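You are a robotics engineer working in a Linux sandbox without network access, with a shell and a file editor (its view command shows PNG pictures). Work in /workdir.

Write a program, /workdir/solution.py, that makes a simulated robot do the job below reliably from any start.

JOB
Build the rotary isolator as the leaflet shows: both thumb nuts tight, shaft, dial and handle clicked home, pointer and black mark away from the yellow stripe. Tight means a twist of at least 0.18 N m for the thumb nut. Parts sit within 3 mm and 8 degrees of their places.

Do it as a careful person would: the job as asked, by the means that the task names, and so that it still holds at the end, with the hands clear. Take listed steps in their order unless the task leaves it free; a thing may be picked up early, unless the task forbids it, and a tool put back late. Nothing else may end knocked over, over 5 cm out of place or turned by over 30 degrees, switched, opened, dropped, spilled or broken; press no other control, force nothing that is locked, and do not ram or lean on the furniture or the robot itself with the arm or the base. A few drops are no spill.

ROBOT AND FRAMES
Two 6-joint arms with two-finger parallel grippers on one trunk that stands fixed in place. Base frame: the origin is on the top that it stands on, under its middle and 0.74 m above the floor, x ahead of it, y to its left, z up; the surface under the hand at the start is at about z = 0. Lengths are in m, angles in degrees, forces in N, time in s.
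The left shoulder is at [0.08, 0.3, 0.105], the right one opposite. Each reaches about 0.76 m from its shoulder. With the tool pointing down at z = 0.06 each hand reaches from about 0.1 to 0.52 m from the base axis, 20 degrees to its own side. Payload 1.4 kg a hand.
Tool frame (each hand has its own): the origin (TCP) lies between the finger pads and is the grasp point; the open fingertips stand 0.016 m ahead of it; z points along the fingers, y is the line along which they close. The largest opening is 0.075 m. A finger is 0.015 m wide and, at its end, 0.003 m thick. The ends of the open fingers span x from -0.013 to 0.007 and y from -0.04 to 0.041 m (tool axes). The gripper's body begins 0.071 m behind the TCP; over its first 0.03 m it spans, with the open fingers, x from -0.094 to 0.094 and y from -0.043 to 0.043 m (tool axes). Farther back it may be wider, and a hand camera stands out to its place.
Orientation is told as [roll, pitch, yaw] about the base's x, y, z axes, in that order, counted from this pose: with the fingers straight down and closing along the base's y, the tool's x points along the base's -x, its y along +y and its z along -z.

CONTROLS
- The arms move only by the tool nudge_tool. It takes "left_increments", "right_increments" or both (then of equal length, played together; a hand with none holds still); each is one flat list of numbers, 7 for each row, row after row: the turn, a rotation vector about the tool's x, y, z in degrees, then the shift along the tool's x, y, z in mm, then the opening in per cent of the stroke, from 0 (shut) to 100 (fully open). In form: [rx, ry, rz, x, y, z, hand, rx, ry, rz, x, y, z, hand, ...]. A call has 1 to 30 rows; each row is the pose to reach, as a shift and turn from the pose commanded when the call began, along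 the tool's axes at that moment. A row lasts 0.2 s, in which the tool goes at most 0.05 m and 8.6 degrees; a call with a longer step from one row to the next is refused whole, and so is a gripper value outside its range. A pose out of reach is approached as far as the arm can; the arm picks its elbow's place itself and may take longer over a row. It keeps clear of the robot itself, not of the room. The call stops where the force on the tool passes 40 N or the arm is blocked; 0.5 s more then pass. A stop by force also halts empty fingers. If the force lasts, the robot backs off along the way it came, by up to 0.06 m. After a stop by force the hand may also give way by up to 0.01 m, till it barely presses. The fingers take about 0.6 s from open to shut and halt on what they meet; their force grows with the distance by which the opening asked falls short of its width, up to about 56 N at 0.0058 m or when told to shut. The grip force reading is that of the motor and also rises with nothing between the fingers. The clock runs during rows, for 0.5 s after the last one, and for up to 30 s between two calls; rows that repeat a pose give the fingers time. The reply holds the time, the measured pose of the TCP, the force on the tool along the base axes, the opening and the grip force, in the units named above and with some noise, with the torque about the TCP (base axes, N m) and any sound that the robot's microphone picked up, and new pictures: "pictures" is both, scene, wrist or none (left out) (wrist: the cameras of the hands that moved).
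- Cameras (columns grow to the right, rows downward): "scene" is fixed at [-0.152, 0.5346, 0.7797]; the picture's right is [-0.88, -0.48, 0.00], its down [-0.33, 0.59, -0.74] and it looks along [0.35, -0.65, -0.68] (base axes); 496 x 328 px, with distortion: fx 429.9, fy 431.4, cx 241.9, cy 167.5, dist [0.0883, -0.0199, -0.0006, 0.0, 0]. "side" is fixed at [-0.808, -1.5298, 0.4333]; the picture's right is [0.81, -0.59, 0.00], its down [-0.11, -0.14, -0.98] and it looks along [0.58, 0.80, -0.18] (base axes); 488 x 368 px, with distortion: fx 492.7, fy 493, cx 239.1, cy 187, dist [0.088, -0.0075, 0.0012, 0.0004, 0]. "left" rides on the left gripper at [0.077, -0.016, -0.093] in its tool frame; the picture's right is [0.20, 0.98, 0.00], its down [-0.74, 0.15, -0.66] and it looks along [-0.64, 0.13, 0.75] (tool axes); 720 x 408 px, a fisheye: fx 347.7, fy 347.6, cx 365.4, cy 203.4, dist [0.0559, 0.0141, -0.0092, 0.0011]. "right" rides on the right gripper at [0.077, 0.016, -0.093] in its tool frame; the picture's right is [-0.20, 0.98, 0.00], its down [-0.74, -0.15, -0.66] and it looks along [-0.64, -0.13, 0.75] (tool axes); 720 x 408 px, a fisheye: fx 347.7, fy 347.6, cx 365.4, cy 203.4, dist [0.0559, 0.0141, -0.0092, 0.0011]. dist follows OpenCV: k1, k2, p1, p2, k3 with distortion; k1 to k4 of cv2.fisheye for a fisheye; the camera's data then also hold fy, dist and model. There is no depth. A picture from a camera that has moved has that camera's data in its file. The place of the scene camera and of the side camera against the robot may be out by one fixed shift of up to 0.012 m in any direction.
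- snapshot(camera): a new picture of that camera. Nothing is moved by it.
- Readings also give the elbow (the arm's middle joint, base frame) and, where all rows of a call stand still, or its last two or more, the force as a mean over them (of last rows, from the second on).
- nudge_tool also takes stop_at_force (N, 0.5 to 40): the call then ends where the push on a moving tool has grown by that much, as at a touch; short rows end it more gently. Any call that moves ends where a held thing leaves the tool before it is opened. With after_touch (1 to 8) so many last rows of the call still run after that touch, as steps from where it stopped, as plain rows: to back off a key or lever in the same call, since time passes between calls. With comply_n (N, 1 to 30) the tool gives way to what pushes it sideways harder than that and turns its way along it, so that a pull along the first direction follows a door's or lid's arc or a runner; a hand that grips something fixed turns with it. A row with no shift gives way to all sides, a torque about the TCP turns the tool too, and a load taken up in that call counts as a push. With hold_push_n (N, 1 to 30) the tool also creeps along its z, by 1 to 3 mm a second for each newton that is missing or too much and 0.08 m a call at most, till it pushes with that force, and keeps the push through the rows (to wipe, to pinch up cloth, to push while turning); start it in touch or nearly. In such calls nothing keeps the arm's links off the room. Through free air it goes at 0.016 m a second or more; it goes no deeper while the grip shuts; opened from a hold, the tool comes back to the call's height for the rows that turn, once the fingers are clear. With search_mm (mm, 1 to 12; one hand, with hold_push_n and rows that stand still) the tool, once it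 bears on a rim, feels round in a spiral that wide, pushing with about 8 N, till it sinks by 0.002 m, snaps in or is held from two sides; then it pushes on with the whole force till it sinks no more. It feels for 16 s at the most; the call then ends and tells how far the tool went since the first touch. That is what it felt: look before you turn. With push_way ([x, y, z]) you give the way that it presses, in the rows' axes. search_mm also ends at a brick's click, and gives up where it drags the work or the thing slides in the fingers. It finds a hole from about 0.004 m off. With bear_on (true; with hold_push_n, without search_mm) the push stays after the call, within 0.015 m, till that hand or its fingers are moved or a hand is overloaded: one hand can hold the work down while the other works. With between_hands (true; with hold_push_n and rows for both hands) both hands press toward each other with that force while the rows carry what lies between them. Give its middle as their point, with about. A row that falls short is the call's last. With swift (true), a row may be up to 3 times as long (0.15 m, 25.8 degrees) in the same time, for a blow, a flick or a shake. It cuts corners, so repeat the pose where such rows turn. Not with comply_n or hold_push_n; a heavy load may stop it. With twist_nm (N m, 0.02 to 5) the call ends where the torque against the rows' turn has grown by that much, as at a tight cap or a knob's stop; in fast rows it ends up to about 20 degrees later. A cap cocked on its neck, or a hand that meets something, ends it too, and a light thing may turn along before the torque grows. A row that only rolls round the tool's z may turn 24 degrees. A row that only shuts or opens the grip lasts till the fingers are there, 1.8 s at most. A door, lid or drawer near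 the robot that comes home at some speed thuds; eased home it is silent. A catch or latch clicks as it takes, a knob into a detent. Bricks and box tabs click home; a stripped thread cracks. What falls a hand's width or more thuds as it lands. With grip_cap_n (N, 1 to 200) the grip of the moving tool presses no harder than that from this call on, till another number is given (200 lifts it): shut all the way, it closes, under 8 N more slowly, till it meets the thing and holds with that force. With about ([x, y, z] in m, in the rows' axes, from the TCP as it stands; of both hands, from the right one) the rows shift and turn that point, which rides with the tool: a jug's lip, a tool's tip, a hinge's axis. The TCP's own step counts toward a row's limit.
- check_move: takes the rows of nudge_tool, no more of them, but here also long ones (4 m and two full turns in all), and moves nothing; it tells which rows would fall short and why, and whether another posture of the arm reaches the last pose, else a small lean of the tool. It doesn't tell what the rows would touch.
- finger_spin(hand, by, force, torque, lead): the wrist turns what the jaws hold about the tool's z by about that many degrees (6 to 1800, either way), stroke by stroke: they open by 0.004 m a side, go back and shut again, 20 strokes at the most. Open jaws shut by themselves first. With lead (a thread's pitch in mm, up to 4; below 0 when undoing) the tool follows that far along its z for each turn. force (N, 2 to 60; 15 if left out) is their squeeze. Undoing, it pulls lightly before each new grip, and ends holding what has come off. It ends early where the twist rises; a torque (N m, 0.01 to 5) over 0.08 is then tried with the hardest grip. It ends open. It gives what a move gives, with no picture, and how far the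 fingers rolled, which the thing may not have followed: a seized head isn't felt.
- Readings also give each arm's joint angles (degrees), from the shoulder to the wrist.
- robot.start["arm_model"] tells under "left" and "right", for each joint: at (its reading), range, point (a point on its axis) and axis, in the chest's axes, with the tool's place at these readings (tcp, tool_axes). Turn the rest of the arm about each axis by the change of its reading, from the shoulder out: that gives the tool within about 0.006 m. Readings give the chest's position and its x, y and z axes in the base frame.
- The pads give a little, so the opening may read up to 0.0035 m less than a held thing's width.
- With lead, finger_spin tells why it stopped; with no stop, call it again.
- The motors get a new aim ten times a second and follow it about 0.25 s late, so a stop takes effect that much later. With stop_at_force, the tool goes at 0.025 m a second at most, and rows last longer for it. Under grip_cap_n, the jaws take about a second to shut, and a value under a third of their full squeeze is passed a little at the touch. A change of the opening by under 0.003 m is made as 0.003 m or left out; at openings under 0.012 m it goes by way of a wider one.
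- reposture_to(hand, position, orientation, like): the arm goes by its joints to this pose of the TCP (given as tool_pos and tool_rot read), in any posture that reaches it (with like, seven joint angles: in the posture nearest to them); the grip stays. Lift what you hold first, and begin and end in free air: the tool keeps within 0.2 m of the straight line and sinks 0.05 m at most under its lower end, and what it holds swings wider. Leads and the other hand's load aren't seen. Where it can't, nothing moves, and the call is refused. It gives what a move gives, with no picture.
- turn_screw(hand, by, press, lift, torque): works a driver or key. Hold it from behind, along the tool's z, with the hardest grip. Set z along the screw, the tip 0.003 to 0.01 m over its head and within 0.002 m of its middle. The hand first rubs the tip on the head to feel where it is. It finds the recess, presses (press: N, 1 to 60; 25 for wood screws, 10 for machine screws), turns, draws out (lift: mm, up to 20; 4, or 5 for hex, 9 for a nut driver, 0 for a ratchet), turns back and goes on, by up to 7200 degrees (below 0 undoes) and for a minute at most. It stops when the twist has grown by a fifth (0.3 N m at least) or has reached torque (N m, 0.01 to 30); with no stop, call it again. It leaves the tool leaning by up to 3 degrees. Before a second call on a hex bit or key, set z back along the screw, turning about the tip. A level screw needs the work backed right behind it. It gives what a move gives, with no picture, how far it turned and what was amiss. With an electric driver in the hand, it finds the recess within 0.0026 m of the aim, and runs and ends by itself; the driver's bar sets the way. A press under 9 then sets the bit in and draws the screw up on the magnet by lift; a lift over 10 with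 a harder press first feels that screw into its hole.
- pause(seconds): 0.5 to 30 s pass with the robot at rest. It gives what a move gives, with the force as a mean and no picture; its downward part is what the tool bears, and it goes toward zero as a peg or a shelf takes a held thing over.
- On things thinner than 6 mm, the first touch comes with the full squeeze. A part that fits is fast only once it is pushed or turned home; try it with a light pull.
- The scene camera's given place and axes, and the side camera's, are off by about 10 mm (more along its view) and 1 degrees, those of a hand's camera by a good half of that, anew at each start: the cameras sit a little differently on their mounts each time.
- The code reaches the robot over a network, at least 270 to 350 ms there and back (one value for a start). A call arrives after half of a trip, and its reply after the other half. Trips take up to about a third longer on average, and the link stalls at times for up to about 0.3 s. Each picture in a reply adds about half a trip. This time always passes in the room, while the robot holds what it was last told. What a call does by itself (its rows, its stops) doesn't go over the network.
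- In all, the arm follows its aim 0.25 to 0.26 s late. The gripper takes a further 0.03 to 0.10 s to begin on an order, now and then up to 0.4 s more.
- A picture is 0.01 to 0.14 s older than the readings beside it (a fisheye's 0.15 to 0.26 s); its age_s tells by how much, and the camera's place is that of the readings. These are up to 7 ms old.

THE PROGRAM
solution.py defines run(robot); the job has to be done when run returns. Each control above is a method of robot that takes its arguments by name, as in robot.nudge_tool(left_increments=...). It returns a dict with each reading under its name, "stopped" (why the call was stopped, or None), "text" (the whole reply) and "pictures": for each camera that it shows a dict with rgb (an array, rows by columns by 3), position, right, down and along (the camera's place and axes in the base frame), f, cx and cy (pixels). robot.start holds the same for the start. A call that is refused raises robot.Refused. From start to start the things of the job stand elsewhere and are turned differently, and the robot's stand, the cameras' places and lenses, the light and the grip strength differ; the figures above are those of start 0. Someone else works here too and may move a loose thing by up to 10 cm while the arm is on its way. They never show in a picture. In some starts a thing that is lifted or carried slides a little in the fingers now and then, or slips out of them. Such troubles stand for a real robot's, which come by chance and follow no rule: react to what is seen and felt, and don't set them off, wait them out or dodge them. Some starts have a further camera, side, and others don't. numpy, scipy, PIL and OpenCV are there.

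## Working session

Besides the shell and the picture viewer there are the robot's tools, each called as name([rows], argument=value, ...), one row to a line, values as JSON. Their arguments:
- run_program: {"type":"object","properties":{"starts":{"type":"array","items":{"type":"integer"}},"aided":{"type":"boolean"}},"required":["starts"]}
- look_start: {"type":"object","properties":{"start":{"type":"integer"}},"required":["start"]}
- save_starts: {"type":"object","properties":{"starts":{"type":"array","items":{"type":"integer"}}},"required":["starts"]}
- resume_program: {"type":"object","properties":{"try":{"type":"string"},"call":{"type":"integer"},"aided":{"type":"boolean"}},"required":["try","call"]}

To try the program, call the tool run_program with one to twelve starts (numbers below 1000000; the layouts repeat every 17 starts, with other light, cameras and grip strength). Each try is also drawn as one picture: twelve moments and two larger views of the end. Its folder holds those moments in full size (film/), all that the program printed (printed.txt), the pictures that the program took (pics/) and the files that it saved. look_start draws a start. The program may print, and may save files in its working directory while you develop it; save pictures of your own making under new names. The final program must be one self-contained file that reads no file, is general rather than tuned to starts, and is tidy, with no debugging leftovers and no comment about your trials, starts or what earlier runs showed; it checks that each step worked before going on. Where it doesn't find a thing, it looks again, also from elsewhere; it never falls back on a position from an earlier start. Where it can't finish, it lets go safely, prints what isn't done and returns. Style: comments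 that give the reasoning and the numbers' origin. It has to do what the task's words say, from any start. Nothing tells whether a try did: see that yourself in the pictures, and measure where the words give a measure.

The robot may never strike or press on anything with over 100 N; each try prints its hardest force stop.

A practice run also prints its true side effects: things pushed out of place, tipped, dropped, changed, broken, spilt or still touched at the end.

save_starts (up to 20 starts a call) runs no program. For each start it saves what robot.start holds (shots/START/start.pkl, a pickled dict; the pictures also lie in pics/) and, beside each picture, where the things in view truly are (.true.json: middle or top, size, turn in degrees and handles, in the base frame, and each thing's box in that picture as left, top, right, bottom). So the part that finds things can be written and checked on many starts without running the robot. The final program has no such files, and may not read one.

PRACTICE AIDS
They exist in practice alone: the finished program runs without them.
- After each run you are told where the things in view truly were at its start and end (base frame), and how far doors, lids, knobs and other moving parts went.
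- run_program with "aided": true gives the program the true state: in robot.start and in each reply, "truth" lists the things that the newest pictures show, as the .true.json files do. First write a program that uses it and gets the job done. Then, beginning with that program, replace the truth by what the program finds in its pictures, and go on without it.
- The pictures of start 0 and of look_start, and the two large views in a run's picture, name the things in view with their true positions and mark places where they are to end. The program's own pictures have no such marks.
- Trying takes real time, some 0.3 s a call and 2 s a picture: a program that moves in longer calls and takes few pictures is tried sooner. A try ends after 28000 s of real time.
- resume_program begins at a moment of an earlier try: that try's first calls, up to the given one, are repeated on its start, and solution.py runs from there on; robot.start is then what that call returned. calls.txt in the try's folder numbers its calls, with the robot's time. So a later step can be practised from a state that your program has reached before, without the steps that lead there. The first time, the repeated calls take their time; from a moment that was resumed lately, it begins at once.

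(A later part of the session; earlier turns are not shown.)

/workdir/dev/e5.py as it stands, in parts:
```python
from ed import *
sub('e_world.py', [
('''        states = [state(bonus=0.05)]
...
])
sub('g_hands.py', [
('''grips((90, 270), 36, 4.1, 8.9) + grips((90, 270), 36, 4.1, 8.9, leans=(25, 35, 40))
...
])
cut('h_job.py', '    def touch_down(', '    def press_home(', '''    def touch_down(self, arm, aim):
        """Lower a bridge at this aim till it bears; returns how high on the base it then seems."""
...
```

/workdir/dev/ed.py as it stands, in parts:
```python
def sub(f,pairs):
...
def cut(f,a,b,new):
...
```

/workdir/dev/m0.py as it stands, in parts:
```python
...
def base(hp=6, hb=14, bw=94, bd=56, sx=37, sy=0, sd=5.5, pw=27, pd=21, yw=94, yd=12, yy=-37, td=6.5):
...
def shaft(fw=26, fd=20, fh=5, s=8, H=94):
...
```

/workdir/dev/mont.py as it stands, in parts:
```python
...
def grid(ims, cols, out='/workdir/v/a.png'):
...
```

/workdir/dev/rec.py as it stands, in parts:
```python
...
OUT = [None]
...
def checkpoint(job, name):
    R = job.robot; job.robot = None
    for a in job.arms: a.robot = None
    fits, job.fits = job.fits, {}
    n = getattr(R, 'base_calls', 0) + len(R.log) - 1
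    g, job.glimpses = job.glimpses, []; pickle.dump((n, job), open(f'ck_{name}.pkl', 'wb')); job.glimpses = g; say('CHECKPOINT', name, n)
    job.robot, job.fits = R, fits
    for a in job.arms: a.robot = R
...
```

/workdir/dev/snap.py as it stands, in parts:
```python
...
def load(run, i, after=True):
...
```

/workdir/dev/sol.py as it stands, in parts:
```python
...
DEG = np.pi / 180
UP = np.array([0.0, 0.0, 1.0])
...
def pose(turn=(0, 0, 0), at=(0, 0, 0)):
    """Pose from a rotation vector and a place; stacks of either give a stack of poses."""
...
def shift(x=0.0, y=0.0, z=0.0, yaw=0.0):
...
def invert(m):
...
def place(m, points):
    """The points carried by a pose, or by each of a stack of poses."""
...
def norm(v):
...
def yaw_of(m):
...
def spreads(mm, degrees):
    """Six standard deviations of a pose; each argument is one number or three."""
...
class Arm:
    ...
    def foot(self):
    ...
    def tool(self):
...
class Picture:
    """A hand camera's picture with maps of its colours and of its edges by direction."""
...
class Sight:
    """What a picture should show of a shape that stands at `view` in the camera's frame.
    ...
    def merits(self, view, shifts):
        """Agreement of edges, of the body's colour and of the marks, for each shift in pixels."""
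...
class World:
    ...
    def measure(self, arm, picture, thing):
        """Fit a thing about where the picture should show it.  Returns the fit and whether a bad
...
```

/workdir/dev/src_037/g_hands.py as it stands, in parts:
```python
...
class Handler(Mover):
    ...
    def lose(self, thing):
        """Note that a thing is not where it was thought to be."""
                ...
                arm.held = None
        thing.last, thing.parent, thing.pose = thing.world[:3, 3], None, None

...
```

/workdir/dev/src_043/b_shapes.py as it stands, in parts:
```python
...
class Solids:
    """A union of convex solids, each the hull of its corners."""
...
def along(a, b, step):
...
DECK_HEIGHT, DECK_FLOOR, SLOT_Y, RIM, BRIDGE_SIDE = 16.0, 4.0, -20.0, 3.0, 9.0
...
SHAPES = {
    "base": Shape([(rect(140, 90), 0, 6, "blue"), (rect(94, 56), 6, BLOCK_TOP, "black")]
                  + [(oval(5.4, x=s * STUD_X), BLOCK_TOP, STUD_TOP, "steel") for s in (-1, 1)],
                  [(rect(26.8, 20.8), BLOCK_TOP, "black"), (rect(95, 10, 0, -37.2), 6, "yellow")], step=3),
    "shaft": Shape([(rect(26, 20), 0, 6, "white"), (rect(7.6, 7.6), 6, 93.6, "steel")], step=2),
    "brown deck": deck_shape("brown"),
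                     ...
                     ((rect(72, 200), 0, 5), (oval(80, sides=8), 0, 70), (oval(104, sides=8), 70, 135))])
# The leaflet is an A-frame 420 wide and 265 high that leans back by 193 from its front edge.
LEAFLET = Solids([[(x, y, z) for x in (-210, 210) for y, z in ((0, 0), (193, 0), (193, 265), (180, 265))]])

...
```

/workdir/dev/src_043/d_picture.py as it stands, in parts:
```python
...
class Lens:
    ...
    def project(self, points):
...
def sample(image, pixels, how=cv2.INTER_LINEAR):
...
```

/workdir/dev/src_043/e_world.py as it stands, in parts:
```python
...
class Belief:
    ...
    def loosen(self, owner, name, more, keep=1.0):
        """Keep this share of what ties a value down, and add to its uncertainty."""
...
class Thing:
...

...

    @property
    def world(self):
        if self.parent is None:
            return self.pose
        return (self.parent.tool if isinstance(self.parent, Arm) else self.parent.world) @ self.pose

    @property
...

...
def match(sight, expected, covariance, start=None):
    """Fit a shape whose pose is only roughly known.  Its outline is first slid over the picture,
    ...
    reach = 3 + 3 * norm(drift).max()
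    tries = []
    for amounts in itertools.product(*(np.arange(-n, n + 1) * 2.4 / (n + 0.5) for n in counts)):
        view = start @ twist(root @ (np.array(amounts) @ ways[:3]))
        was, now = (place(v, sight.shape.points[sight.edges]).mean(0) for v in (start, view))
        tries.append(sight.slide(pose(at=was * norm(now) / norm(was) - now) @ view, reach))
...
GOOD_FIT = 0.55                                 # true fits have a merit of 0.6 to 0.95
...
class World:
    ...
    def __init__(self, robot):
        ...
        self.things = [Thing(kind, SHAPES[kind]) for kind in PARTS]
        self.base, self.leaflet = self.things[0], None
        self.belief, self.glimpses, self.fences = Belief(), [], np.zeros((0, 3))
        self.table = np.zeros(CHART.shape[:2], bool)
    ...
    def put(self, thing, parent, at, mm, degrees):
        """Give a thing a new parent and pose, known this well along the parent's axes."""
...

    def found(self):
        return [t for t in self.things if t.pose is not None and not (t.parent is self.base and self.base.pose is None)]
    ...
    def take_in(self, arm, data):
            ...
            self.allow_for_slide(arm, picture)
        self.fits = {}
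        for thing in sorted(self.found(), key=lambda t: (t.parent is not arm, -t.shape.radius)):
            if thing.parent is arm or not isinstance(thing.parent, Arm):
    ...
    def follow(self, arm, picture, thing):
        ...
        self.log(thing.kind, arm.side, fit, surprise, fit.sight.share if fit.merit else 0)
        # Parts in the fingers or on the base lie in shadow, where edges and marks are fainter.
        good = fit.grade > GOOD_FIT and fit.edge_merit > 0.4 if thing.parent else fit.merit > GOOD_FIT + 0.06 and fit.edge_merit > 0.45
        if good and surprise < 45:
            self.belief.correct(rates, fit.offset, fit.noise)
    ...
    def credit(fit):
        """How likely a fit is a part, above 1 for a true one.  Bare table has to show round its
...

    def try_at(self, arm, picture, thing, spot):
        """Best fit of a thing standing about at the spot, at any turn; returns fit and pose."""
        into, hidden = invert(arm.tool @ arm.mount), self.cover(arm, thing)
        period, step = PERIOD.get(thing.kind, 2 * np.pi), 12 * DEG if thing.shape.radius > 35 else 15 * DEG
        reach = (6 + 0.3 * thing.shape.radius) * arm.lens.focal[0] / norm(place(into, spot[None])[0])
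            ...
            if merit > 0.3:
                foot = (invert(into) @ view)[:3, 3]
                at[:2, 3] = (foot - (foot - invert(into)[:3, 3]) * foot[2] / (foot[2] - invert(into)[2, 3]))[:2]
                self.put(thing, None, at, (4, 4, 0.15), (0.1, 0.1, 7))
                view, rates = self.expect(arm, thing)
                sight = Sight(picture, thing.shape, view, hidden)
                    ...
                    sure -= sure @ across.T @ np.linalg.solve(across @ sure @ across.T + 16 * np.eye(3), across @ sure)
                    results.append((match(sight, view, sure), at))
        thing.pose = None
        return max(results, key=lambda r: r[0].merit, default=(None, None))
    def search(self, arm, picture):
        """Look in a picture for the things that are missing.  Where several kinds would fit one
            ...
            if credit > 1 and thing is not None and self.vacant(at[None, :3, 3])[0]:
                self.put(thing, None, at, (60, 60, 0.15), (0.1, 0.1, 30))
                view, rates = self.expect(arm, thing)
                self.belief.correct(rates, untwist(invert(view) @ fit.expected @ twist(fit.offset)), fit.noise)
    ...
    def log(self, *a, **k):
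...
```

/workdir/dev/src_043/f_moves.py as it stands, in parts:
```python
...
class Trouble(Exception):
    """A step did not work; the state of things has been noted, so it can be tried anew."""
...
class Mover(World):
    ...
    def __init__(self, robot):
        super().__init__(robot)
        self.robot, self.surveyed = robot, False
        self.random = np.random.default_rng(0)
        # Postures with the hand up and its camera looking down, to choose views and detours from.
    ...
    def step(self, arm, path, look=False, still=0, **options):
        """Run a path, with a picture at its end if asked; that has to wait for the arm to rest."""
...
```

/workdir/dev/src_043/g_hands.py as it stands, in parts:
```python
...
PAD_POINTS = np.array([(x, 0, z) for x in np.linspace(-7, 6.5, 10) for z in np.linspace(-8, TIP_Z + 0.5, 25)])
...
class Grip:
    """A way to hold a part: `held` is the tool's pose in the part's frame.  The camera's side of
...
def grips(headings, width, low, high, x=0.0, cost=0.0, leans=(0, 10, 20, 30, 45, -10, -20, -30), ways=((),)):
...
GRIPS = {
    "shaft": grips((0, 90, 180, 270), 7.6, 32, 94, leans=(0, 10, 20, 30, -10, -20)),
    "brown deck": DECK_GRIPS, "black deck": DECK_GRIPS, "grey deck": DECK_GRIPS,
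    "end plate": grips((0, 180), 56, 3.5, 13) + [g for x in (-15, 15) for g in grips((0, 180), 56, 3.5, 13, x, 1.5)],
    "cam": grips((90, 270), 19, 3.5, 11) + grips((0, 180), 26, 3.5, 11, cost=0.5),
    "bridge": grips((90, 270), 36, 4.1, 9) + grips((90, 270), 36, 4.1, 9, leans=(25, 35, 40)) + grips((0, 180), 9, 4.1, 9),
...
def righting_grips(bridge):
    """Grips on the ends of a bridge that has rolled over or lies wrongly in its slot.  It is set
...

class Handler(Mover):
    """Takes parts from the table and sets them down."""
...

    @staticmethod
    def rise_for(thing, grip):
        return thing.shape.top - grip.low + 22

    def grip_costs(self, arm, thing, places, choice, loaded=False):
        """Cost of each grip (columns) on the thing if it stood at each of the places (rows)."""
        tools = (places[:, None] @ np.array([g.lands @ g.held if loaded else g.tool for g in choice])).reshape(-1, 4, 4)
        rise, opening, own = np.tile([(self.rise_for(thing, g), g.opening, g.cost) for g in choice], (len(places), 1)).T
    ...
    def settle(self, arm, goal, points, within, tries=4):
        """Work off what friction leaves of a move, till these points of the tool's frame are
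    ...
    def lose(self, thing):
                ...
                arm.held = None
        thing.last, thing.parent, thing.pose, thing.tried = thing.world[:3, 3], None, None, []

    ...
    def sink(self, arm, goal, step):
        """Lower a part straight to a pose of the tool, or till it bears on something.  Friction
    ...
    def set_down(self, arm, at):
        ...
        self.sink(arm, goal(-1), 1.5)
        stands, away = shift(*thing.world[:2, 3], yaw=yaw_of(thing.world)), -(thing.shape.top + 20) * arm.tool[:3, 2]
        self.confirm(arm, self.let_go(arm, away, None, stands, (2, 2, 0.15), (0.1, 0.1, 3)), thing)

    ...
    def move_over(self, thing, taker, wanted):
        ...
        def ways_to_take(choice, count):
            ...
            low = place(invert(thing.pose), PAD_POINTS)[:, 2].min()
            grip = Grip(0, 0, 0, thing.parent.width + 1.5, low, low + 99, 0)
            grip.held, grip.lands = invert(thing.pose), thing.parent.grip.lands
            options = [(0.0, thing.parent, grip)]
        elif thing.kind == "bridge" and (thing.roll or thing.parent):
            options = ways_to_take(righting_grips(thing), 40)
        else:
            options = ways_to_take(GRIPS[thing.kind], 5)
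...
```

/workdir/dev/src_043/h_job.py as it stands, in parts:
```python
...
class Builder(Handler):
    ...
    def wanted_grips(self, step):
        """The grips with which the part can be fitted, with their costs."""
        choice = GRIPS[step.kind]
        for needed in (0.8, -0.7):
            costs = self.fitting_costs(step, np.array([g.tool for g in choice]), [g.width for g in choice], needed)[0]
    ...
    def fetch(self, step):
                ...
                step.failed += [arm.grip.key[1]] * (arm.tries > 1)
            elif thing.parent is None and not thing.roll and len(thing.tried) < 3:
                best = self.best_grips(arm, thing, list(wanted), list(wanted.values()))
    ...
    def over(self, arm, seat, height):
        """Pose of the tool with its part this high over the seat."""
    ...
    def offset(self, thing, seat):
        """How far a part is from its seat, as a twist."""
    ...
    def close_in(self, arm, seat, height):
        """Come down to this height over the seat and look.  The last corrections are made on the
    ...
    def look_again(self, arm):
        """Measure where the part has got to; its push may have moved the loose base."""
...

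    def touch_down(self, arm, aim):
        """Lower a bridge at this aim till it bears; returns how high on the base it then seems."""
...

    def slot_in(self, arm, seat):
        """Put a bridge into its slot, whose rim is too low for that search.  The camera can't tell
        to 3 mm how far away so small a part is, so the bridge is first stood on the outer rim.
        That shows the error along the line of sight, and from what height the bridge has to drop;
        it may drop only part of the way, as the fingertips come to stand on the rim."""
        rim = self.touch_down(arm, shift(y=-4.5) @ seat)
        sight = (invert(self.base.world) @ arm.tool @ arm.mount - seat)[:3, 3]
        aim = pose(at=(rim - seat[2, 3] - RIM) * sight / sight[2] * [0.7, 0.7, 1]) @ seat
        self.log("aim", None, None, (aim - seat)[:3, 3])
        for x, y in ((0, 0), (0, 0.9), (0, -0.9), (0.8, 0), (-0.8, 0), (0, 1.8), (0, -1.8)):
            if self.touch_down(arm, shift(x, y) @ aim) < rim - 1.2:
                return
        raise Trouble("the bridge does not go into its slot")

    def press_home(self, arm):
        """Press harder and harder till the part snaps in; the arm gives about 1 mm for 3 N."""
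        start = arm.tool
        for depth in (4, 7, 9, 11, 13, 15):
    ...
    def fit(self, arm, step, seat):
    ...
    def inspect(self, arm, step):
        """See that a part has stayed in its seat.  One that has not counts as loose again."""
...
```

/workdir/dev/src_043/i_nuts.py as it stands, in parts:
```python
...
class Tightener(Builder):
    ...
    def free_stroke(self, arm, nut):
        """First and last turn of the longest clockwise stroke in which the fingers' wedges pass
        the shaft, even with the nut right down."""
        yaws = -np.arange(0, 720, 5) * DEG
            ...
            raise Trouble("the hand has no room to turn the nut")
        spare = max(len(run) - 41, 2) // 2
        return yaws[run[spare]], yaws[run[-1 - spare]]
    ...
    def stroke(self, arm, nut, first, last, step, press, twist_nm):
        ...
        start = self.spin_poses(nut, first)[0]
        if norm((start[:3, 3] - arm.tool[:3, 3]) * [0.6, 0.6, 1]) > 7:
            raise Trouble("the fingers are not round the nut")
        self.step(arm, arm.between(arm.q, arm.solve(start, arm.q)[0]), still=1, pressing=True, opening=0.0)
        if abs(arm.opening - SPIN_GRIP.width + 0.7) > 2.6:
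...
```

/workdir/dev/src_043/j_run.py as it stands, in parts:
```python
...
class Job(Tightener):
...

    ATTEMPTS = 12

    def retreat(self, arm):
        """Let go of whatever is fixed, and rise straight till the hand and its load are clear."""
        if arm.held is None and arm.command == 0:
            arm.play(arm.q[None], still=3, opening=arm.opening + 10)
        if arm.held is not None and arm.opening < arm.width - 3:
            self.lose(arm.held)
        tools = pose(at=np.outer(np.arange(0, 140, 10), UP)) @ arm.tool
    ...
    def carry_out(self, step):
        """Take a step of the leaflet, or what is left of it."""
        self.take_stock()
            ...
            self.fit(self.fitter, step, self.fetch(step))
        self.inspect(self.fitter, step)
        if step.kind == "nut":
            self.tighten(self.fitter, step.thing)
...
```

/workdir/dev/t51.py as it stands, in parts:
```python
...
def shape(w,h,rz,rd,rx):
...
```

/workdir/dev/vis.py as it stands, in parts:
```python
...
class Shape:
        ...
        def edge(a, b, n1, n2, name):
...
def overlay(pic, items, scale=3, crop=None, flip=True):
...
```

```bash
cd /workdir/dev; sed -n 56,194p src/b_shapes.py; cat fake.py
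```

```text
def along(a, b, step):
    n = max(1, int(norm(b - a) / step + 0.437))
    return a + (np.arange(n)[:, None] + 0.5) / n * (b - a)


class Shape(Solids):
    """A part as upright prisms (outline, foot, top, colour) with flat marks (outline, height,
    colour) on their upper faces; a mark without colour is a hole.  It is sampled into edge
    points, which a pose is fitted to, and into coloured skin points, which tell parts apart."""

    def __init__(self, prisms, marks=(), step=2.5, holes_below=()):
        super().__init__([raised(outline, foot, top) for outline, foot, top, _ in prisms])
        self.sample_edges(prisms, marks, holes_below, step)
        self.sample_skin(prisms, marks, holes_below, step)
        _, one_per_cell = np.unique((self.points / 4).round(), axis=0, return_index=True)
        self.hull_points = self.points[one_per_cell]
        self.top = self.corners[:, 2].max()
        wider = (self.corners[:, None, :2] + oval(16, sides=8)).reshape(-1, 2)
        wider = wider[ConvexHull(wider).vertices]
        self.ring = raised(np.vstack([along(a, b, 4) for a, b in zip(wider, np.roll(wider, 1, 0))]), 0)

    def sample_edges(self, prisms, marks, holes_below, step):
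        lines = []                                  # from, to, the normals of the two faces
        for outline, foot, top, _ in prisms:
            low, high, normals = raised(outline, foot), raised(outline, top), outward(outline)
            for i in range(len(outline)):
                lines += [(high[i - 1], high[i], UP, normals[i - 1]),
                          (low[i - 1], low[i], -UP, normals[i - 1]),
                          (low[i], high[i], normals[i - 1], normals[i])]
        for outline, z, side in [m[:2] + (UP,) for m in marks] + [h + (-UP,) for h in holes_below]:
            ring = raised(outline, z)
            lines += [(ring[i - 1], ring[i], side, side) for i in range(len(ring))]
        rows = [(p, (b - a) / norm(b - a), n1, n2) for a, b, n1, n2 in lines for p in along(a, b, step)]
        points, ways, n1, n2 = map(np.array, zip(*rows))
        # An edge of a prism is none of the part where a neighbour covers it or carries its face on.
        one, other, both = (self.distance(points + 0.1 * v) < 0 for v in (n1 - n2, n2 - n1, n1 + n2))
        keep = ~((one != other) & ~both | one & other & both) | (n1 == n2).all(1)
        self.points, self.ways, self.faces = points[keep], ways[keep], (n1[keep], n2[keep])
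        self.rounded = ((n1 * n2).sum(1) > 0.8)[keep] & (np.abs(self.ways[:, 2]) > 0.5)

    def sample_skin(self, prisms, marks, holes_below, step):
        def fill(outline, z, pitch, margin):
            low, high = outline.min(0), outline.max(0)
            xs, ys = (along(low[k:k + 1], high[k:k + 1], pitch)[:, 0] for k in (0, 1))
            grid = raised(np.array(list(itertools.product(xs, ys))), z)
            return grid[inset(outline, grid) > margin]

        patches = []                                # points, normal, colour, whether it is a mark
        for outline, foot, top, colour in prisms:
            patches += [(fill(outline, top, 2 * step, 0.7), UP, colour, False),
                        (fill(outline, foot, 2 * step, 0.7), -UP, colour, False)]
            heights = along(np.array([foot]), np.array([top]), 2 * step)[:, 0]
            for i, normal in enumerate(outward(outline)):
                side = along(outline[i], outline[(i + 1) % len(outline)], 2 * step)
                patches.append((raised(side, *heights), normal, colour, False))
        rows = []
        for points, normal, colour, _ in patches:
            bare = self.distance(points + 0.1 * normal) > 0
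            for outline, z, *_ in list(marks) + list(holes_below):
                bare &= (np.abs(points[:, 2] - z) > 1) | (inset(outline, points) < -0.7)
            rows += [(p, normal, colour, False) for p in points[bare]]
        for outline, z, colour in marks:
            if colour:
                pitch = max(1.5, np.ptp(outline, axis=0).prod() ** 0.5 / 4)
                rows += [(p, UP, colour, True) for p in fill(outline, z, pitch, 0.6)]
        self.skin, self.skin_normals, self.skin_colours, self.marked = map(np.array, zip(*rows))

    def edges_seen_from(self, eye):
        """Edge points in view; the seams of a rounded side count only as its outline."""
        one, other = (((eye - self.points) * n).sum(1) > 0 for n in self.faces)
        index = np.flatnonzero(np.where(self.rounded, one != other, one | other))
        return index[~self.hides(eye, self.points[index])]

    def skin_seen_from(self, eye):
        sight = eye - self.skin
        index = np.flatnonzero((sight * self.skin_normals).sum(1) > 0.3 * norm(sight))
        return index[~self.hides(eye, self.skin[index])]


# Each part's origin is the middle of its foot; its -y side faces the yellow stripe when it is
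# built in.  The sizes were measured in close pictures of the parts.
STUD_X, STUD_TOP, BLOCK_TOP = 38.0, 83.0, 16.0
DECK_HEIGHT, DECK_FLOOR, SLOT_Y, RIM, BRIDGE_SIDE = 16.0, 4.0, -20.0, 3.0, 9.0


def rolled(angle):
    """Pose of a bridge that has rolled about its length, against one upright on the same floor."""
    half = BRIDGE_SIDE / 2
    return shift(z=half * (abs(np.cos(angle)) + abs(np.sin(angle)))) @ pose((angle, 0, 0)) @ shift(z=-half)


def frame_walls(width, depth, wall, y, foot, top, colour):
    return ([(rect(width, wall, 0, y + s * (depth - wall) / 2), foot, top, colour) for s in (-1, 1)]
            + [(rect(wall, depth - 2 * wall, s * (width - wall) / 2, y), foot, top, colour) for s in (-1, 1)])


def deck_shape(colour):
    blocks = [(rect(19, 56, s * 37.5), DECK_FLOOR, DECK_HEIGHT, colour) for s in (-1, 1)]
    holes = [oval(7.1, x=-STUD_X), oval(7.1, x=STUD_X), oval(12)]
    return Shape([(rect(94, 56), 0, DECK_FLOOR, colour)] + blocks
                 + frame_walls(40, 13.5, 1.5, SLOT_Y, DECK_FLOOR, DECK_FLOOR + RIM, colour),
                 [(holes[0], DECK_HEIGHT, None), (holes[1], DECK_HEIGHT, None), (holes[2], DECK_FLOOR, None)]
                 + [(rect(7, 9, s * 24.5, SLOT_Y), DECK_FLOOR, "copper") for s in (-1, 1)],
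                 holes_below=[(h, 0) for h in holes])


def plate_shape():
    holes = [oval(6.9, x=-STUD_X), oval(6.9, x=STUD_X), oval(11.8)]
    ribs = [(rect(44, 4, 0, s * 26), 5, 13, "white") for s in (-1, 1)]
    return Shape([(rect(94, 56), 0, 5, "white")] + ribs + frame_walls(30, 30, 2.5, 0, 5, 9.7, "white"),
                 [(h, 5, None) for h in holes], holes_below=[(h, 0) for h in holes])


SHAPES = {
    "base": Shape([(rect(140, 90), 0, 6, "blue"), (rect(94, 56), 6, BLOCK_TOP, "black")]
                  + [(oval(5.4, x=s * STUD_X), BLOCK_TOP, STUD_TOP, "steel") for s in (-1, 1)],
                  [(rect(26.8, 20.8), BLOCK_TOP, "black"), (rect(95, 10, 0, -37.2), 6, "yellow")], step=3),
    "shaft": Shape([(rect(26, 20), 0, 6, "white"), (rect(7.6, 7.6), 6, 93.6, "steel")], step=2),
    "brown deck": deck_shape("brown"),
    "black deck": deck_shape("black"),
    "grey deck": deck_shape("grey"),
    "cam": Shape([(oval(19, 26, sides=28), 0, 11, "white")],
                 [(rect(8.4, 8.4), 11, None)] + [(rect(4, 5, 0, s * 9.4), 11, "red") for s in (-1, 1)],
                 step=1.3, holes_below=[(rect(8.4, 8.4), 0)]),
    # A bridge's rounded edges make it look half a millimetre narrower than it is.
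    "bridge": Shape([(rect(36, BRIDGE_SIDE - 0.5), 0, BRIDGE_SIDE, "copper")],
                    [(oval(6, x=s * 13.4, sides=10), BRIDGE_SIDE + 0.9, "rivet") for s in (-1, 1)], step=1.3),
    "end plate": plate_shape(),
    "nut": Shape([(oval(26, sides=12), 3, 13, "black"), (oval(12, sides=12), 0, 3, "brass")],
                 [(oval(6.5), 13, None)], step=1.3),
    "dial": Shape([(rect(56, 56), 15.5, 24, "orange"), (rect(24, 24), 0, 15.5, "orange")],
                  [(oval(12), 24, None), (rect(8, 8, 0, 24), 24, "ink")], step=2),
    "handle": Shape([(oval(38, sides=32), 0, 12, "red"),
                     (np.array([[-6, -19], [6, -19], [6, 11.5], [0, 19.5], [-6, 11.5]]), 12, 29, "red")],
                    [(np.array([[-3.8, 4], [3.8, 4], [0, 18]]), 29, "white")], step=1.5),
}

# The gripper in the tool's frame, from the robot's description and pictures of the hand.  A
# finger is a wedge that widens to -x and thickens outward; its y counts from its pad.
"""a kinematic stand-in for the robot with perfect sight, to test the planning from a checkpoint"""
import sys, time, pickle, traceback, rec, sol
from sol import *
class Fake:
    class Refused(Exception): pass
    def __init__(s, job): s.job = job; s.cmd = {}; s.calls = 0; s.pics = 0; s.rows = 0; s.log = []; s.base_calls = 0
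    def check_move(s, **k): return {'text': 'every row is in reach'}
    def reply(s, a, T, q, width):
        p = a.side + '_'; j = np.zeros(7); j[JOINTS] = q / DEG
        return {p + 'tool_pos': T[:3, 3] / 1000, p + 'tool_rot': Rotation.from_matrix(T[:3, :3] @ FINGERS_DOWN).as_euler('xyz', degrees=True), p + 'joint angles': j,
                p + 'width': width / 1000, p + 'contact_force': [0, 0, 0], p + 'grip_force': 0, p + 'moment': [0, 0, 0], 'stopped': None, 'text': 'heard: snap', 'pictures': {a.side: None}}
    def nudge_tool(s, **k):
        a = s.job.arms['left_increments' in k]; r = np.array(k[a.side + '_increments']).reshape(-1, 7); s.calls += 1; s.rows += len(r); s.pics += 'pictures' in k
        assert len(r) <= 30
        d = np.diff(np.vstack([np.zeros(7), r]), axis=0)
        assert k.get("swift") and norm(d[:, :3]).max() < 25 or norm(d[:, 3:6]).max() <= 50 and np.where(norm(d[:, :2]) + norm(d[:, 3:5]) < 1e-2, norm(d[:, :3]) / 24, norm(d[:, :3]) / 8.6).max() <= 1, d
        C = s.cmd.get(a.side, a.read); q = a.q
        for x in r: T = C @ pose(x[:3] * DEG, x[3:6]); q, m = a.descend_on(T, q, 6)
        s.cmd[a.side] = T; w = r[-1, 6] * 0.75
        if w == 0:
            if a.held: w = a.width
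            else:
                tool = a.tool_at(q); t = min(s.job.found()[1:], key=lambda t: t.shape.distance(place(invert(t.world) @ tool, np.array([[0, 0, 14.]])))[0])
                w = min(GRIPS[t.kind] + rough_grips(t.kind), key=lambda g: norm(untwist(invert(t.world @ g.tool) @ tool) * [1, 1, 1, 50, 50, 50])).width - 1.5
        out = s.reply(a, T, q, w)
        if 'twist_nm' in k and min(t.pose[2, 3] for t in s.job.things if t.kind == 'nut' and t.parent is s.job.base and norm(t.middle - a.tool[:3, 3]) < 30) < PLATE_TOP + 0.01: out['stopped'] = 'torque'
        return out
def take_in(self, arm, data): self.fits = {t: None for t in self.found()}
def fake(path):
    job = rec.restore(None, path); job.__class__ = Job; R = Fake(job); job.robot = R
    for a in job.arms: a.robot = R
    for new, old in zip(leaflet_steps(), job.steps): old.__dict__.update({k: v for k, v in new.__dict__.items() if k != 'thing'})
    for t in job.things: t.shape = SHAPES[t.kind]
    World.take_in = take_in; World.search = World.glimpse = lambda *a, **k: None
    return job, R
if __name__ == '__main__':
  for path in sys.argv[1:]:
    job, R = fake('/workdir/runs/' + path); rec.OUT[0] = open('/tmp/fake_' + path.split('/')[0] + '.txt', 'w'); t0 = time.time(); out = []
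    for step in job.steps[job.done:]:
        c = R.calls
        try: job.persist(step.kind, lambda: job.carry_out(step)); out.append(f'{step.kind[:5]}:{R.calls - c}')
        except Trouble as e: out.append(f'{step.kind} TROUBLE {e}'); break
    job.wind_up(); import resource
    print(resource.getrusage(0).ru_maxrss >> 10, 'MB', path, ' '.join(out), f'| {R.calls} calls {R.pics} pics {R.rows} rows {time.time() - t0:.0f} s')
```

```bash
cd /workdir/dev; cat > /tmp/e1.py <<'E'
from ed import *
sub('b_shapes.py', [
('''# The leaflet is an A-frame 420 wide and 265 high that leans back by 193 from its front edge.
LEAFLET = Solids([[(x, y, z) for x in (-210, 210) for y, z in ((0, 0), (193, 0), (193, 265), (180, 265))]])''',
'''# The leaflet is an A-frame 420 wide, 194 deep and 263 high; its top lies 160 behind its front edge.
# It is charted by its foot, so its top, which a hand passes closest, gets 20 mm more all round.
LEAFLET = Solids([[(s * x, y, z) for s in (-1, 1) for x, y, z in ((210, 0, 0), (210, 194, 0), (230, 194, 283), (230, 155, 283))]])'''),
('''def frame_walls(''', '''def fallen_shaft(quarter):
    """Pose of the shaft lying along +x, on its tip and the long or (turned a quarter) short edge of its foot."""
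    half = 13 if quarter else 10
    return shift(z=half) @ pose((0, np.pi / 2 + (half - 3.8) / 87.6, 0)) @ shift(yaw=(1 - quarter) * np.pi / 2)


def frame_walls('''),
])
sub('e_world.py', [
('''    @property
    def middle(self):''', '''    @property
    def toppled(self):
        return bool(self.roll) or self.pose[2, 2] < 0.5

    @property
    def middle(self):'''),
('''        self.base, self.leaflet = self.things[0], None
''', '''        self.base, self.leaflet, self.surveyed = self.things[0], None, False
        self.fits, self.fits_before = {}, {}    # the things that the last two pictures showed
'''),
('''        self.fits = {}
        for thing in sorted(''', '''        self.fits, self.fits_before = {}, self.fits
        for thing in sorted('''),
('''        # Parts in the fingers or on the base lie in shadow, where edges and marks are fainter.
        good = fit.grade > GOOD_FIT and fit.edge_merit > 0.4 if thing.parent else fit.merit > GOOD_FIT + 0.06 and fit.edge_merit > 0.45
''', '''        # In shadow, edges and marks are fainter.  That is allowed for with a part that is known to
        # be there: one in the fingers or on the base, or one that the picture before showed.
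        good = fit.merit > GOOD_FIT + 0.06 and fit.edge_merit > 0.45
        if thing.parent or thing in self.fits_before and not good:
            good = fit.grade > GOOD_FIT and fit.edge_merit > 0.4
'''),
('''        """Best fit of a thing standing about at the spot, at any turn; returns fit and pose."""
''', '''        """Best fit of a thing standing about at the spot, at any turn; returns fit and pose.
        The tall shaft falls over if it is dropped, and its foot or its middle may then be there."""
'''),
('''        tries = []
        for yaw in np.arange(0, period - 1e-6, step):
            at = shift(*spot[:2], yaw=yaw)
            sight''', '''        stances, tries = [shift(yaw=yaw) for yaw in np.arange(0, period - 1e-6, step)], []
        if thing.kind == "shaft" and self.surveyed:
            stances += [shift(yaw=yaw * DEG) @ shift(-x) @ fallen_shaft(quarter)
                        for yaw in range(0, 360, 6) for x in (3, 50) for quarter in (0, 1)]
        for at in shift(*spot[:2]) @ np.array(stances):
            sight'''),
('''                foot = (invert(into) @ view)[:3, 3]
                at[:2, 3] = (foot - (foot - invert(into)[:3, 3]) * foot[2] / (foot[2] - invert(into)[2, 3]))[:2]
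                self.put(thing, None, at, (4, 4, 0.15), (0.1, 0.1, 7))
''', '''                foot, eye = (invert(into) @ view)[:3, 3], invert(into)[:3, 3]
                at[:2, 3] = (foot - (foot - eye) * (foot[2] - at[2, 3]) / (foot[2] - eye[2]))[:2]
                self.put_on_table(thing, at, 4, 7)
'''),
('''                self.put(thing, None, at, (60, 60, 0.15), (0.1, 0.1, 30))
''', '''                self.put_on_table(thing, at, 60, 30)
'''),
('''    def found(self):''', '''    def put_on_table(self, thing, at, mm, degrees):
        """A part stands flat on the table; one that has fallen over may rest on another's edge."""
        height, tilt = (0.15, 0.1) if at[2, 2] > 0.5 else (2.0, 3.0)
        self.put(thing, None, at, (mm, mm, height), (tilt, tilt, degrees))

    def found(self):'''),
])
sub('f_moves.py', [('self.robot, self.surveyed = robot, False\n        self.random = np.random.default_rng(0)', 'self.robot, self.random = robot, np.random.default_rng(0)')])
sub('g_hands.py', [
('thing.last, thing.parent, thing.pose, thing.tried = thing.world[:3, 3], None, None, []', 'thing.last, thing.parent, thing.pose = thing.world[:3, 3], None, None'),
('''class Handler(Mover):''', '''def raising_grips(shaft):
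    """Grips across a fallen shaft, near its centre of mass, with the hand leaning to its tip.
    Stood up, the shaft is then held with the hand leaning by the rest of a right angle."""
    way = shaft.pose[:3, 2]
    ground = shift(*shaft.pose[:2, 3], yaw=np.arctan2(way[1], way[0]))
    found = []
    for x, (heading, lean) in itertools.product((55, 70), ((0, 45), (0, 35), (0, 25), (180, -35), (180, -25))):
        middle = shaft.pose[2, 3] + x * way[2]
        grip = Grip(x, heading, lean, 7.6, max(middle - 4, 2.5), middle + 4, 0)
        grip.tool = grip.held = invert(shaft.pose) @ ground @ grip.tool
        grip.low = shaft.shape.top - 15         # the hand need not come from over the standing shaft
        found.append(grip)
    return found


class Handler(Mover):'''),
('''            grip = Grip(0, 0, 0, thing.parent.width + 1.5, low, low + 99, 0)
            grip.held, grip.lands = invert(thing.pose), thing.parent.grip.lands
            options = [(0.0, thing.parent, grip)]
        elif thing.kind == "bridge" and (thing.roll or thing.parent):
            options = ways_to_take(righting_grips(thing), 40)
''', '''            # A part that has swivelled in the fingers may have to be set down on an edge.
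            options = []
            for tip in (0, 8, -8, 16, -16):
                grip = Grip(0, 0, 0, thing.parent.width + 1.5, low, low + 99, 0)
                grip.held, grip.lands = invert(thing.pose), thing.parent.grip.lands @ pose(tip * DEG * thing.pose[1, :3])
                grip.lands[2, 3] -= place(grip.lands, thing.shape.corners)[:, 2].min()
                options.append((abs(tip), thing.parent, grip))
        elif thing.kind == "bridge" and (thing.toppled or thing.parent):
            options = ways_to_take(righting_grips(thing), 40)
        elif thing.toppled:
            options = ways_to_take(raising_grips(thing), 10)
'''),
('''        stands, away = shift(*thing.world[:2, 3], yaw=yaw_of(thing.world)), -(thing.shape.top + 20) * arm.tool[:3, 2]
''', '''        stands = shift(*thing.world[:2, 3], yaw=yaw_of(thing.world))
        away = -(thing.shape.top - max(arm.grip.low - 30, 0) + 20) * arm.tool[:3, 2]
'''),
])
sub('h_job.py', [
('''        choice = GRIPS[step.kind]
''', '''        choice = [g for g in GRIPS[step.kind] if g.key[2] < 45]         # a steeper hand skids under load
'''),
('not thing.roll and len(thing.tried) < 3', 'not thing.toppled and len(thing.tried) < 3'),
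])
cut('h_job.py', '    def touch_down(', '    def press_home(', '''    def slot_in(self, arm, seat):
        """Put a bridge into its slot, whose 3 mm rim is too low for that search.  A picture tells
        whether it has passed the rim, on which the fingertips may then stand; if not, places
        round about are tried.  A leaning hand skids inward when it bears, so outer ones come first."""
        for x, y in ((0, -0.2), (0, -1.1), (0, 0.7), (0.8, -0.2), (-0.8, -0.2), (0, -2.0)):
            aim = shift(x, y) @ seat
            self.close_in(arm, aim, RIM + 1.5)
            self.sink(arm, self.over(arm, aim, -0.7), 1.3)
            self.look_again(arm)
            off = self.offset(arm.held, seat)
            self.log("slot", None, None, off * [1, 1, 1, 57.3, 57.3, 57.3], arm.force)
            tips = off[2] + place(invert(arm.held.pose), PAD_POINTS)[:, 2].min()
            if off[2] < 1.3 or (off[2] < 2.1 or tips < RIM + 1.2) and norm(off[:2]) < 1:
                return
        raise Trouble("the bridge does not go into its slot")

''')
sub('i_nuts.py', [
('''        """First and last turn of the longest clockwise stroke in which the fingers' wedges pass
        the shaft, even with the nut right down."""''', '''        """First and last turn of a clockwise stroke in which the fingers' wedges pass the shaft,
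        even with the nut right down.  In more than 115 degrees the hand strays so far from the
        stud that it drags the loose base along."""'''),
('spare = max(len(run) - 41, 2) // 2', 'spare = max(len(run) - 23, 2) // 2'),
('''        if norm((start[:3, 3] - arm.tool[:3, 3]) * [0.6, 0.6, 1]) > 7:
            raise Trouble("the fingers are not round the nut")
''', '''        off = norm((start - arm.tool)[:3, 3])
        if off > 12 or off > 4 and self.settle(arm, start, np.zeros((1, 3)), 2.5, tries=2) > 3.5:
            raise Trouble("the fingers are not round the nut")
'''),
])
sub('j_run.py', [
('ATTEMPTS = 12', 'ATTEMPTS = 16'),
('''        """Let go of whatever is fixed, and rise straight till the hand and its load are clear."""
''', '''        """Let go of whatever is fixed, and rise straight till the hand and its load are clear.
        A mishap at the loose base may have shifted that."""
        if self.base.pose is not None and norm(arm.tool[:3, 3] - self.base.middle) < 130:
            self.belief.loosen(self.base, "pose", np.diag(spreads((2.5, 2.5, 0), (0, 0, 2)) ** 2))
'''),
('''        """Take a step of the leaflet, or what is left of it."""''', '''        """Take a step of the leaflet, or what is left of it.  A nut that has gone 3 mm down its
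        thread can't have left its stud, and must not be pulled at."""'''),
('''        self.inspect(self.fitter, step)
''', '''        if step.kind != "nut" or step.thing.pose[2, 3] > step.seat[2, 3] - 3:
            self.inspect(self.fitter, step)
'''),
])
E
PYTHONPATH=. python /tmp/e1.py && bash build.sh; sed -i "s/^    return job\$/    job.__dict__.setdefault('fits_before', {}); return job/" rec.py; grep -n "fits_before" rec.py; sed -i "s/fits, job.fits = job.fits, {}/fits, job.fits, job.fits_before = job.fits, {}, {}/" rec.py
export OMP_NUM_THREADS=1; cat > t65.py <<'E'
import sys, snap, rec, mont, time
from sol import *
rec.OUT[0] = open('/tmp/o.txt', 'w')
run = sys.argv[1]; ims = []
for q in (0, 1): print(place(fallen_shaft(q), SHAPES['shaft'].corners)[:, 2].round(1))
for i in map(int, sys.argv[2].split(',')):
    job, arm, d = snap.load(run, i); job.surveyed = True; job.fits = {}; t0 = time.time()
    pic = Picture(d); shaft = job.things[1]; shaft.pose = shaft.parent = None
    job.search(arm, pic)
    print(i, round(time.time() - t0, 1), None if shaft.pose is None else (shaft.middle.round(), shaft.pose[2, :3].round(2), round(job.credit(job.fits[shaft]), 2)))
    if shaft.pose is not None: ims.append(snap.overlay(job, arm, d, (0, 0, 720, 408), 1))
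mont.grid(ims[:4], 2)
E
python t65.py 043_start86 28,29,30,31,32,33,34,35,36,37,38,39,40,92,93; grep "new shaft" /tmp/o.txt | sort -k4 -r | head -20
```

```text
40:    job.__dict__.setdefault('fits_before', {}); return job
[ 0.   0.  20.  20.  -0.4 -0.4 19.6 19.6  5.8  5.8 13.4 13.4 -0.4 -0.4  7.2  7.2]
[25.9  0.1  0.1 25.9 25.3 -0.6 -0.6 25.3 16.2  8.6  8.6 16.2  7.  -0.6 -0.6  7. ]
28 3.5 (array([ 215., -216.,    6.]), array([-0.99, -0.01, -0.11]), np.float64(1.14))
29 1.7 None
30 2.6 None
31 3.2 None
32 3.5 None
33 2.8 None
34 3.0 (array([ 215., -215.,    6.]), array([-0.99, -0.02, -0.14]), np.float64(1.14))
35 3.0 None
36 2.4 None
37 3.3 (array([ 215., -218.,    9.]), array([-1.  , -0.  , -0.08]), np.float64(1.19))
38 3.3 None
39 1.3 None
40 1.9 None
92 2.4 (array([ 179., -191.,   10.]), array([-1.  , -0.  , -0.08]), np.float64(1.13))
93 2.8 None
  new shaft      r m=0.76 e=0.77 b=0.82 k=0.66 n=195 r=382 1.19 [ 202. -223.    0.]
  new shaft      r m=0.76 e=0.76 b=0.82 k=0.66 n=195 r=382 1.19 [ 241. -184.    0.]
  new shaft      r m=0.75 e=0.69 b=0.89 k=0.71 n=113 r=347 0.93 [ 241. -196.    0.]
  new shaft      r m=0.74 e=0.66 b=0.88 k=0.71 n=227 r=439 1.14 [ 190. -235.    0.]
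  new shaft      r m=0.74 e=0.65 b=0.90 k=0.72 n=182 r=331 0.83 [ 625. -244.    0.]
  new shaft      r m=0.73 e=0.71 b=0.82 k=0.66 n=92 r=394 0.89 [  64. -211.    0.]
  new shaft      r m=0.73 e=0.60 b=0.94 k=0.75 n=198 r=296 0.82 [ 538. -199.    0.]
  new shaft      r m=0.71 e=0.71 b=0.78 k=0.63 n=221 r=249 1.14 [ 250. -190.    0.]
  new shaft      r m=0.70 e=0.58 b=0.88 k=0.71 n=188 r=419 1.0 [358.  11.   0.]
  new shaft      r m=0.70 e=0.50 b=0.98 k=0.78 n=211 r=359 1.13 [ 193. -235.    0.]
  new shaft      r m=0.70 e=0.50 b=0.98 k=0.78 n=210 r=359 1.12 [ 211. -220.    0.]
  new shaft      r m=0.69 e=0.54 b=0.92 k=0.74 n=22 r=443 0.49 [490. -91.   0.]
  new shaft      l m=0.68 e=0.47 b=0.97 k=0.77 n=78 r=346 0.0 [460. 158.   0.]
  new shaft      r m=0.67 e=0.49 b=0.93 k=0.74 n=57 r=496 0.0 [ 586. -166.    0.]
  new shaft      r m=0.67 e=0.46 b=0.96 k=0.77 n=38 r=361 0.0 [139.   2.   0.]
  new shaft      r m=0.66 e=0.47 b=0.91 k=0.73 n=213 r=348 0.0 [ 388. -124.    0.]
  new shaft      r m=0.65 e=0.65 b=0.70 k=0.56 n=19 r=257 0.58 [49. -7.  0.]
  new shaft      r m=0.65 e=0.47 b=0.91 k=0.73 n=213 r=412 0.0 [ 457. -163.    0.]
  new shaft      r m=0.65 e=0.41 b=0.96 k=0.77 n=217 r=344 0.0 [ 199. -232.    0.]
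  new shaft      r m=0.65 e=0.41 b=0.96 k=0.77 n=215 r=342 0.0 [ 238. -196.    0.]
```

View /workdir/v/a.png

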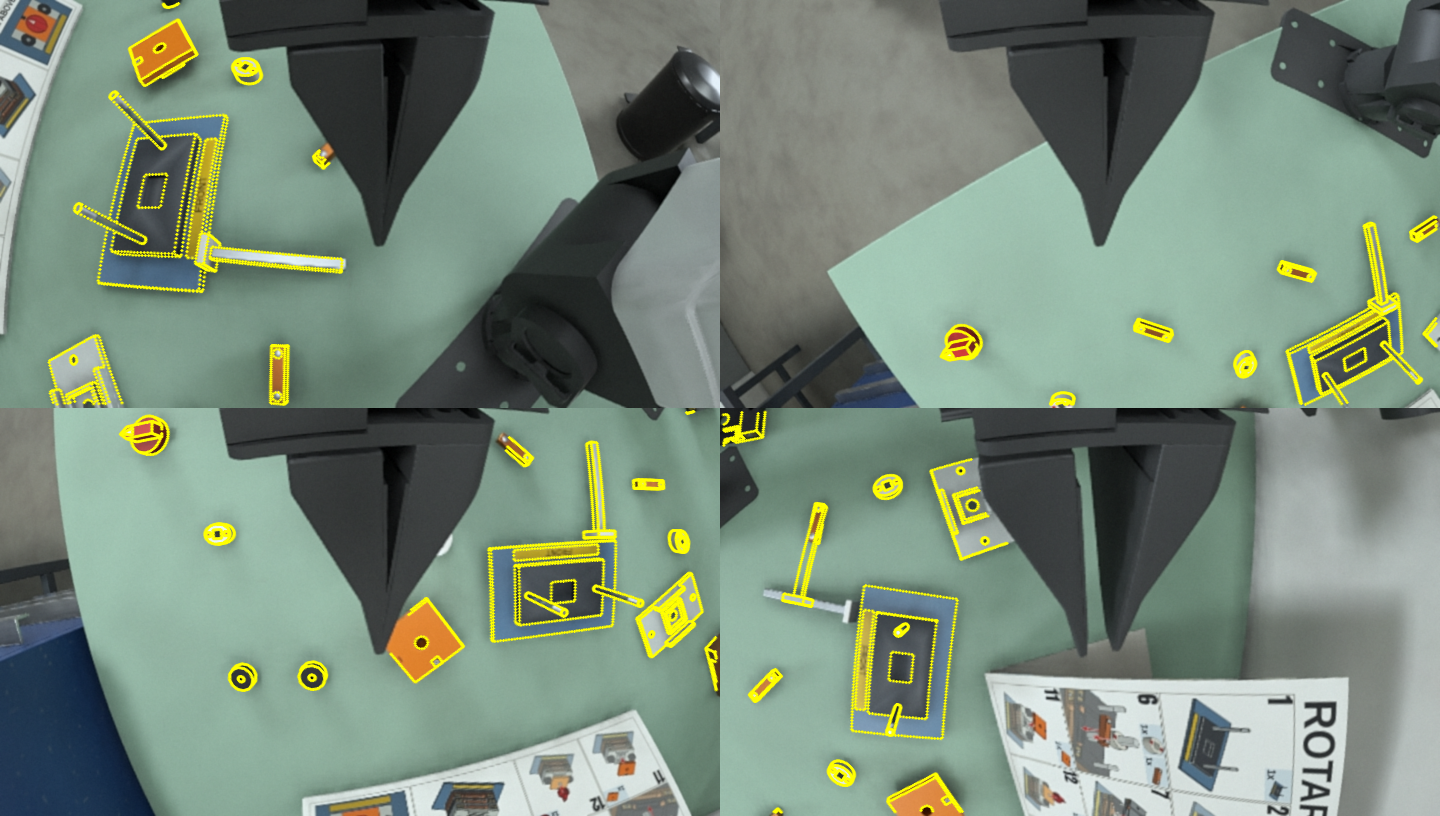

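```bash
cd /workdir/dev; cat > /tmp/e2.py <<'E'
from ed import *
sub('e_world.py', [
('''                    results.append((match(sight, view, sure), at))
''', '''                    fit = match(sight, view, sure)
                    if fit.merit and (at[2, 2] > 0.5 or self.shows_bar(picture, fit.view)):
                        results.append((fit, at))
'''),
('''    def try_at(self''', '''    @staticmethod
    def shows_bar(picture, view):
        """Whether something lies all along a fallen shaft, whose steel has no colour of its own."""
        pixels = picture.lens.project(place(view, np.outer(np.arange(10, 90, 2), UP)))
        return sample(picture.table.astype(np.float32), pixels[None]).mean() < 0.2

    def try_at(self'''),
])
cut('g_hands.py', '    found = []\n    for x, (heading, lean)', 'class Handler', '''    found = grips([0], 7.6, 2.5, 11, leans=(25, 35, 45)) + grips([180], 7.6, 2.5, 11, leans=(-25, -35))
    found = [(x, copy.copy(grip)) for x in (55, 70) for grip in found]
    for x, grip in found:
        grip.tool = grip.held = invert(shaft.pose) @ ground @ shift(x) @ grip.tool
        grip.low, grip.rough = shaft.shape.top - 15, True       # the hand need not come from high up
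    return [grip for _, grip in found]


''')
E
PYTHONPATH=. python /tmp/e2.py && bash build.sh; export OMP_NUM_THREADS=1; python t65.py 043_start86 28,34,37,92,93,75,82,83,87,99 | tail -10; tail -30 exps.py
```

```text
28 3.5 (array([ 215., -216.,    6.]), array([-0.99, -0.01, -0.11]), np.float64(1.14))
34 3.1 (array([ 215., -215.,    6.]), array([-0.99, -0.02, -0.14]), np.float64(1.14))
37 3.2 (array([ 215., -218.,    9.]), array([-1.  , -0.  , -0.08]), np.float64(1.19))
92 3.3 (array([ 213., -219.,    6.]), array([ 0.04,  1.  , -0.08]), np.float64(1.12))
93 3.6 None
75 3.0 None
82 2.7 (array([ 215., -215.,    6.]), array([-0.99, -0.01, -0.14]), np.float64(1.15))
83 3.1 (array([ 214., -217.,    8.]), array([-0.99, -0.04, -0.12]), np.float64(1.19))
87 2.7 None
99 2.1 None
    for x, y in ((0, 0), (0, -2), (1.5, 0), (-1.5, 1.2), (1.5, -2), (0, -3), (0, 2)):
        b = shift(x, y) @ seat
        job.close_in(arm, b, 4.5); job.sink(arm, job.over(arm, b, -0.5), 1.3)
        a = job.offset(thing, seat) * S; f = arm.force; p = job.base.world
        job.rub_in(arm, b)
        job.belief.loosen(job.base, "pose", np.diag(spreads((1, 1, 0), (0, 0, 1)) ** 2)); job.look(arm)
        print((x, y), 'sunk', a[:3].round(1), 'fz', f[2], 'rubbed', (job.offset(thing, seat) * S).round(1), 'fz', arm.force[2], 'base', (untwist(invert(p) @ job.base.world) * S)[[0, 1, 5]].round(1), thing in job.fits)
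        job.slide(arm, job.over(arm, seat, 14), step=4.0, still=1)
    job.lower(arm, step, seat); job.let_go(arm, 22 * UP, job.base, seat, (0.6, 0.6, 1.0), (1, 1, 2))
def probes(job, R):
    step = job.steps[job.done]; arm = job.fitter
    try: job.inspect(arm, step)
    except Trouble: pass
    seat = job.fetch(step); job.bring_over(arm, step, seat)
    def truth():
        out = []
        for t in arm.reply.get('truth') or []:
            if t['name'] == 'contact bridge' and t['centre'][2] > 0.05 or t['name'] == 'contact deck' and t['centre'][2] > 0.05:
                out.append((t['name'][8:], t['centre'], t['foot_top_z'], t['tilt']))
        return out
    rec.say('T held', untwist(arm.held.pose)[:3])
    for y in (-4.5, -3, -1.5, 0, 1, 2, 3, -4.5, 2):
        aim = shift(y=y) @ seat
        job.close_in(arm, aim, 4.5)
        job.sink(arm, job.over(arm, aim, -4), 1.3)
        a = (arm.read[2, 3], arm.force[2])
        job.look_again(arm)
        rec.say('T', y, np.array(a), np.array([arm.read[2, 3], arm.force[2]]), untwist(invert(job.base.world) @ arm.held.world)[:3], truth())
        job.look_again(arm)
        rec.say('T   again', np.array([arm.read[2, 3], arm.force[2]]), untwist(invert(job.base.world) @ arm.held.world)[:3], truth())
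```

```bash
cd /workdir/dev; export OMP_NUM_THREADS=1; cat > t66.py <<'E'
import sys, snap, rec, mont, time
from sol import *
rec.OUT[0] = open('/tmp/o.txt', 'w')
for run in sys.argv[1:]:
  out = []
  for i in range(12, 34):
    job, arm, d = snap.load(run, i); job.fits = {}; job.fits_before = {}
    shaft = job.things[1]
    if shaft.pose is None or shaft.parent is not None: continue
    pic = Picture(d); res = []
    for wrong in (0, 1):
        was = shaft.pose; shaft.pose = was @ shift(yaw=wrong * np.pi / 2)
        fit = job.measure(arm, pic, shaft)[0]; shaft.pose = was
        if fit is None or not fit.merit: break
        m = []
        for k in (0, 1):
            view = fit.view @ shift(yaw=k * np.pi / 2); s = Sight(pic, shaft.shape, view, fit.sight.hidden)
            e, b, k_ = s.merits(view, np.zeros((1, 2), int)); m.append(e[0] + k_[0])
        res.append(f'{fit.merit:.2f}/{m[1]-m[0]:+.2f}')
    if len(res) == 2: out.append(f'r{norm(fit.view[:3,3]):.0f} ' + ' '.join(res))
  print(run, ' | '.join(out[-5:]))
E
python t66.py 043_start72 043_start74 043_start79 043_start81 043_start83 043_start75
```

```text
043_start72 r374 0.76/-0.37 0.59/+0.31 | r250 0.81/-0.38 0.59/+0.11 | r235 0.79/-0.38 0.59/+0.08
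043_start74 r420 0.81/-0.32 0.64/+0.32 | r352 0.71/-0.11 0.67/+0.17 | r470 0.70/-0.14 0.60/+0.16 | r267 0.75/-0.25 0.67/-0.02 | r235 0.73/-0.32 0.67/+0.08
043_start79 r394 0.67/-0.17 0.62/+0.17 | r231 0.79/-0.38 0.56/+0.17 | r212 0.78/-0.41 0.62/+0.15
043_start81 r237 0.74/-0.41 0.52/+0.35 | r225 0.75/-0.38 0.54/+0.32
043_start83 r370 0.78/-0.44 0.67/+0.23 | r238 0.74/-0.32 0.53/+0.20 | r218 0.72/-0.29 0.52/+0.18
043_start75 r227 0.73/-0.40 0.51/+0.22 | r212 0.80/-0.38 0.60/+0.25
```

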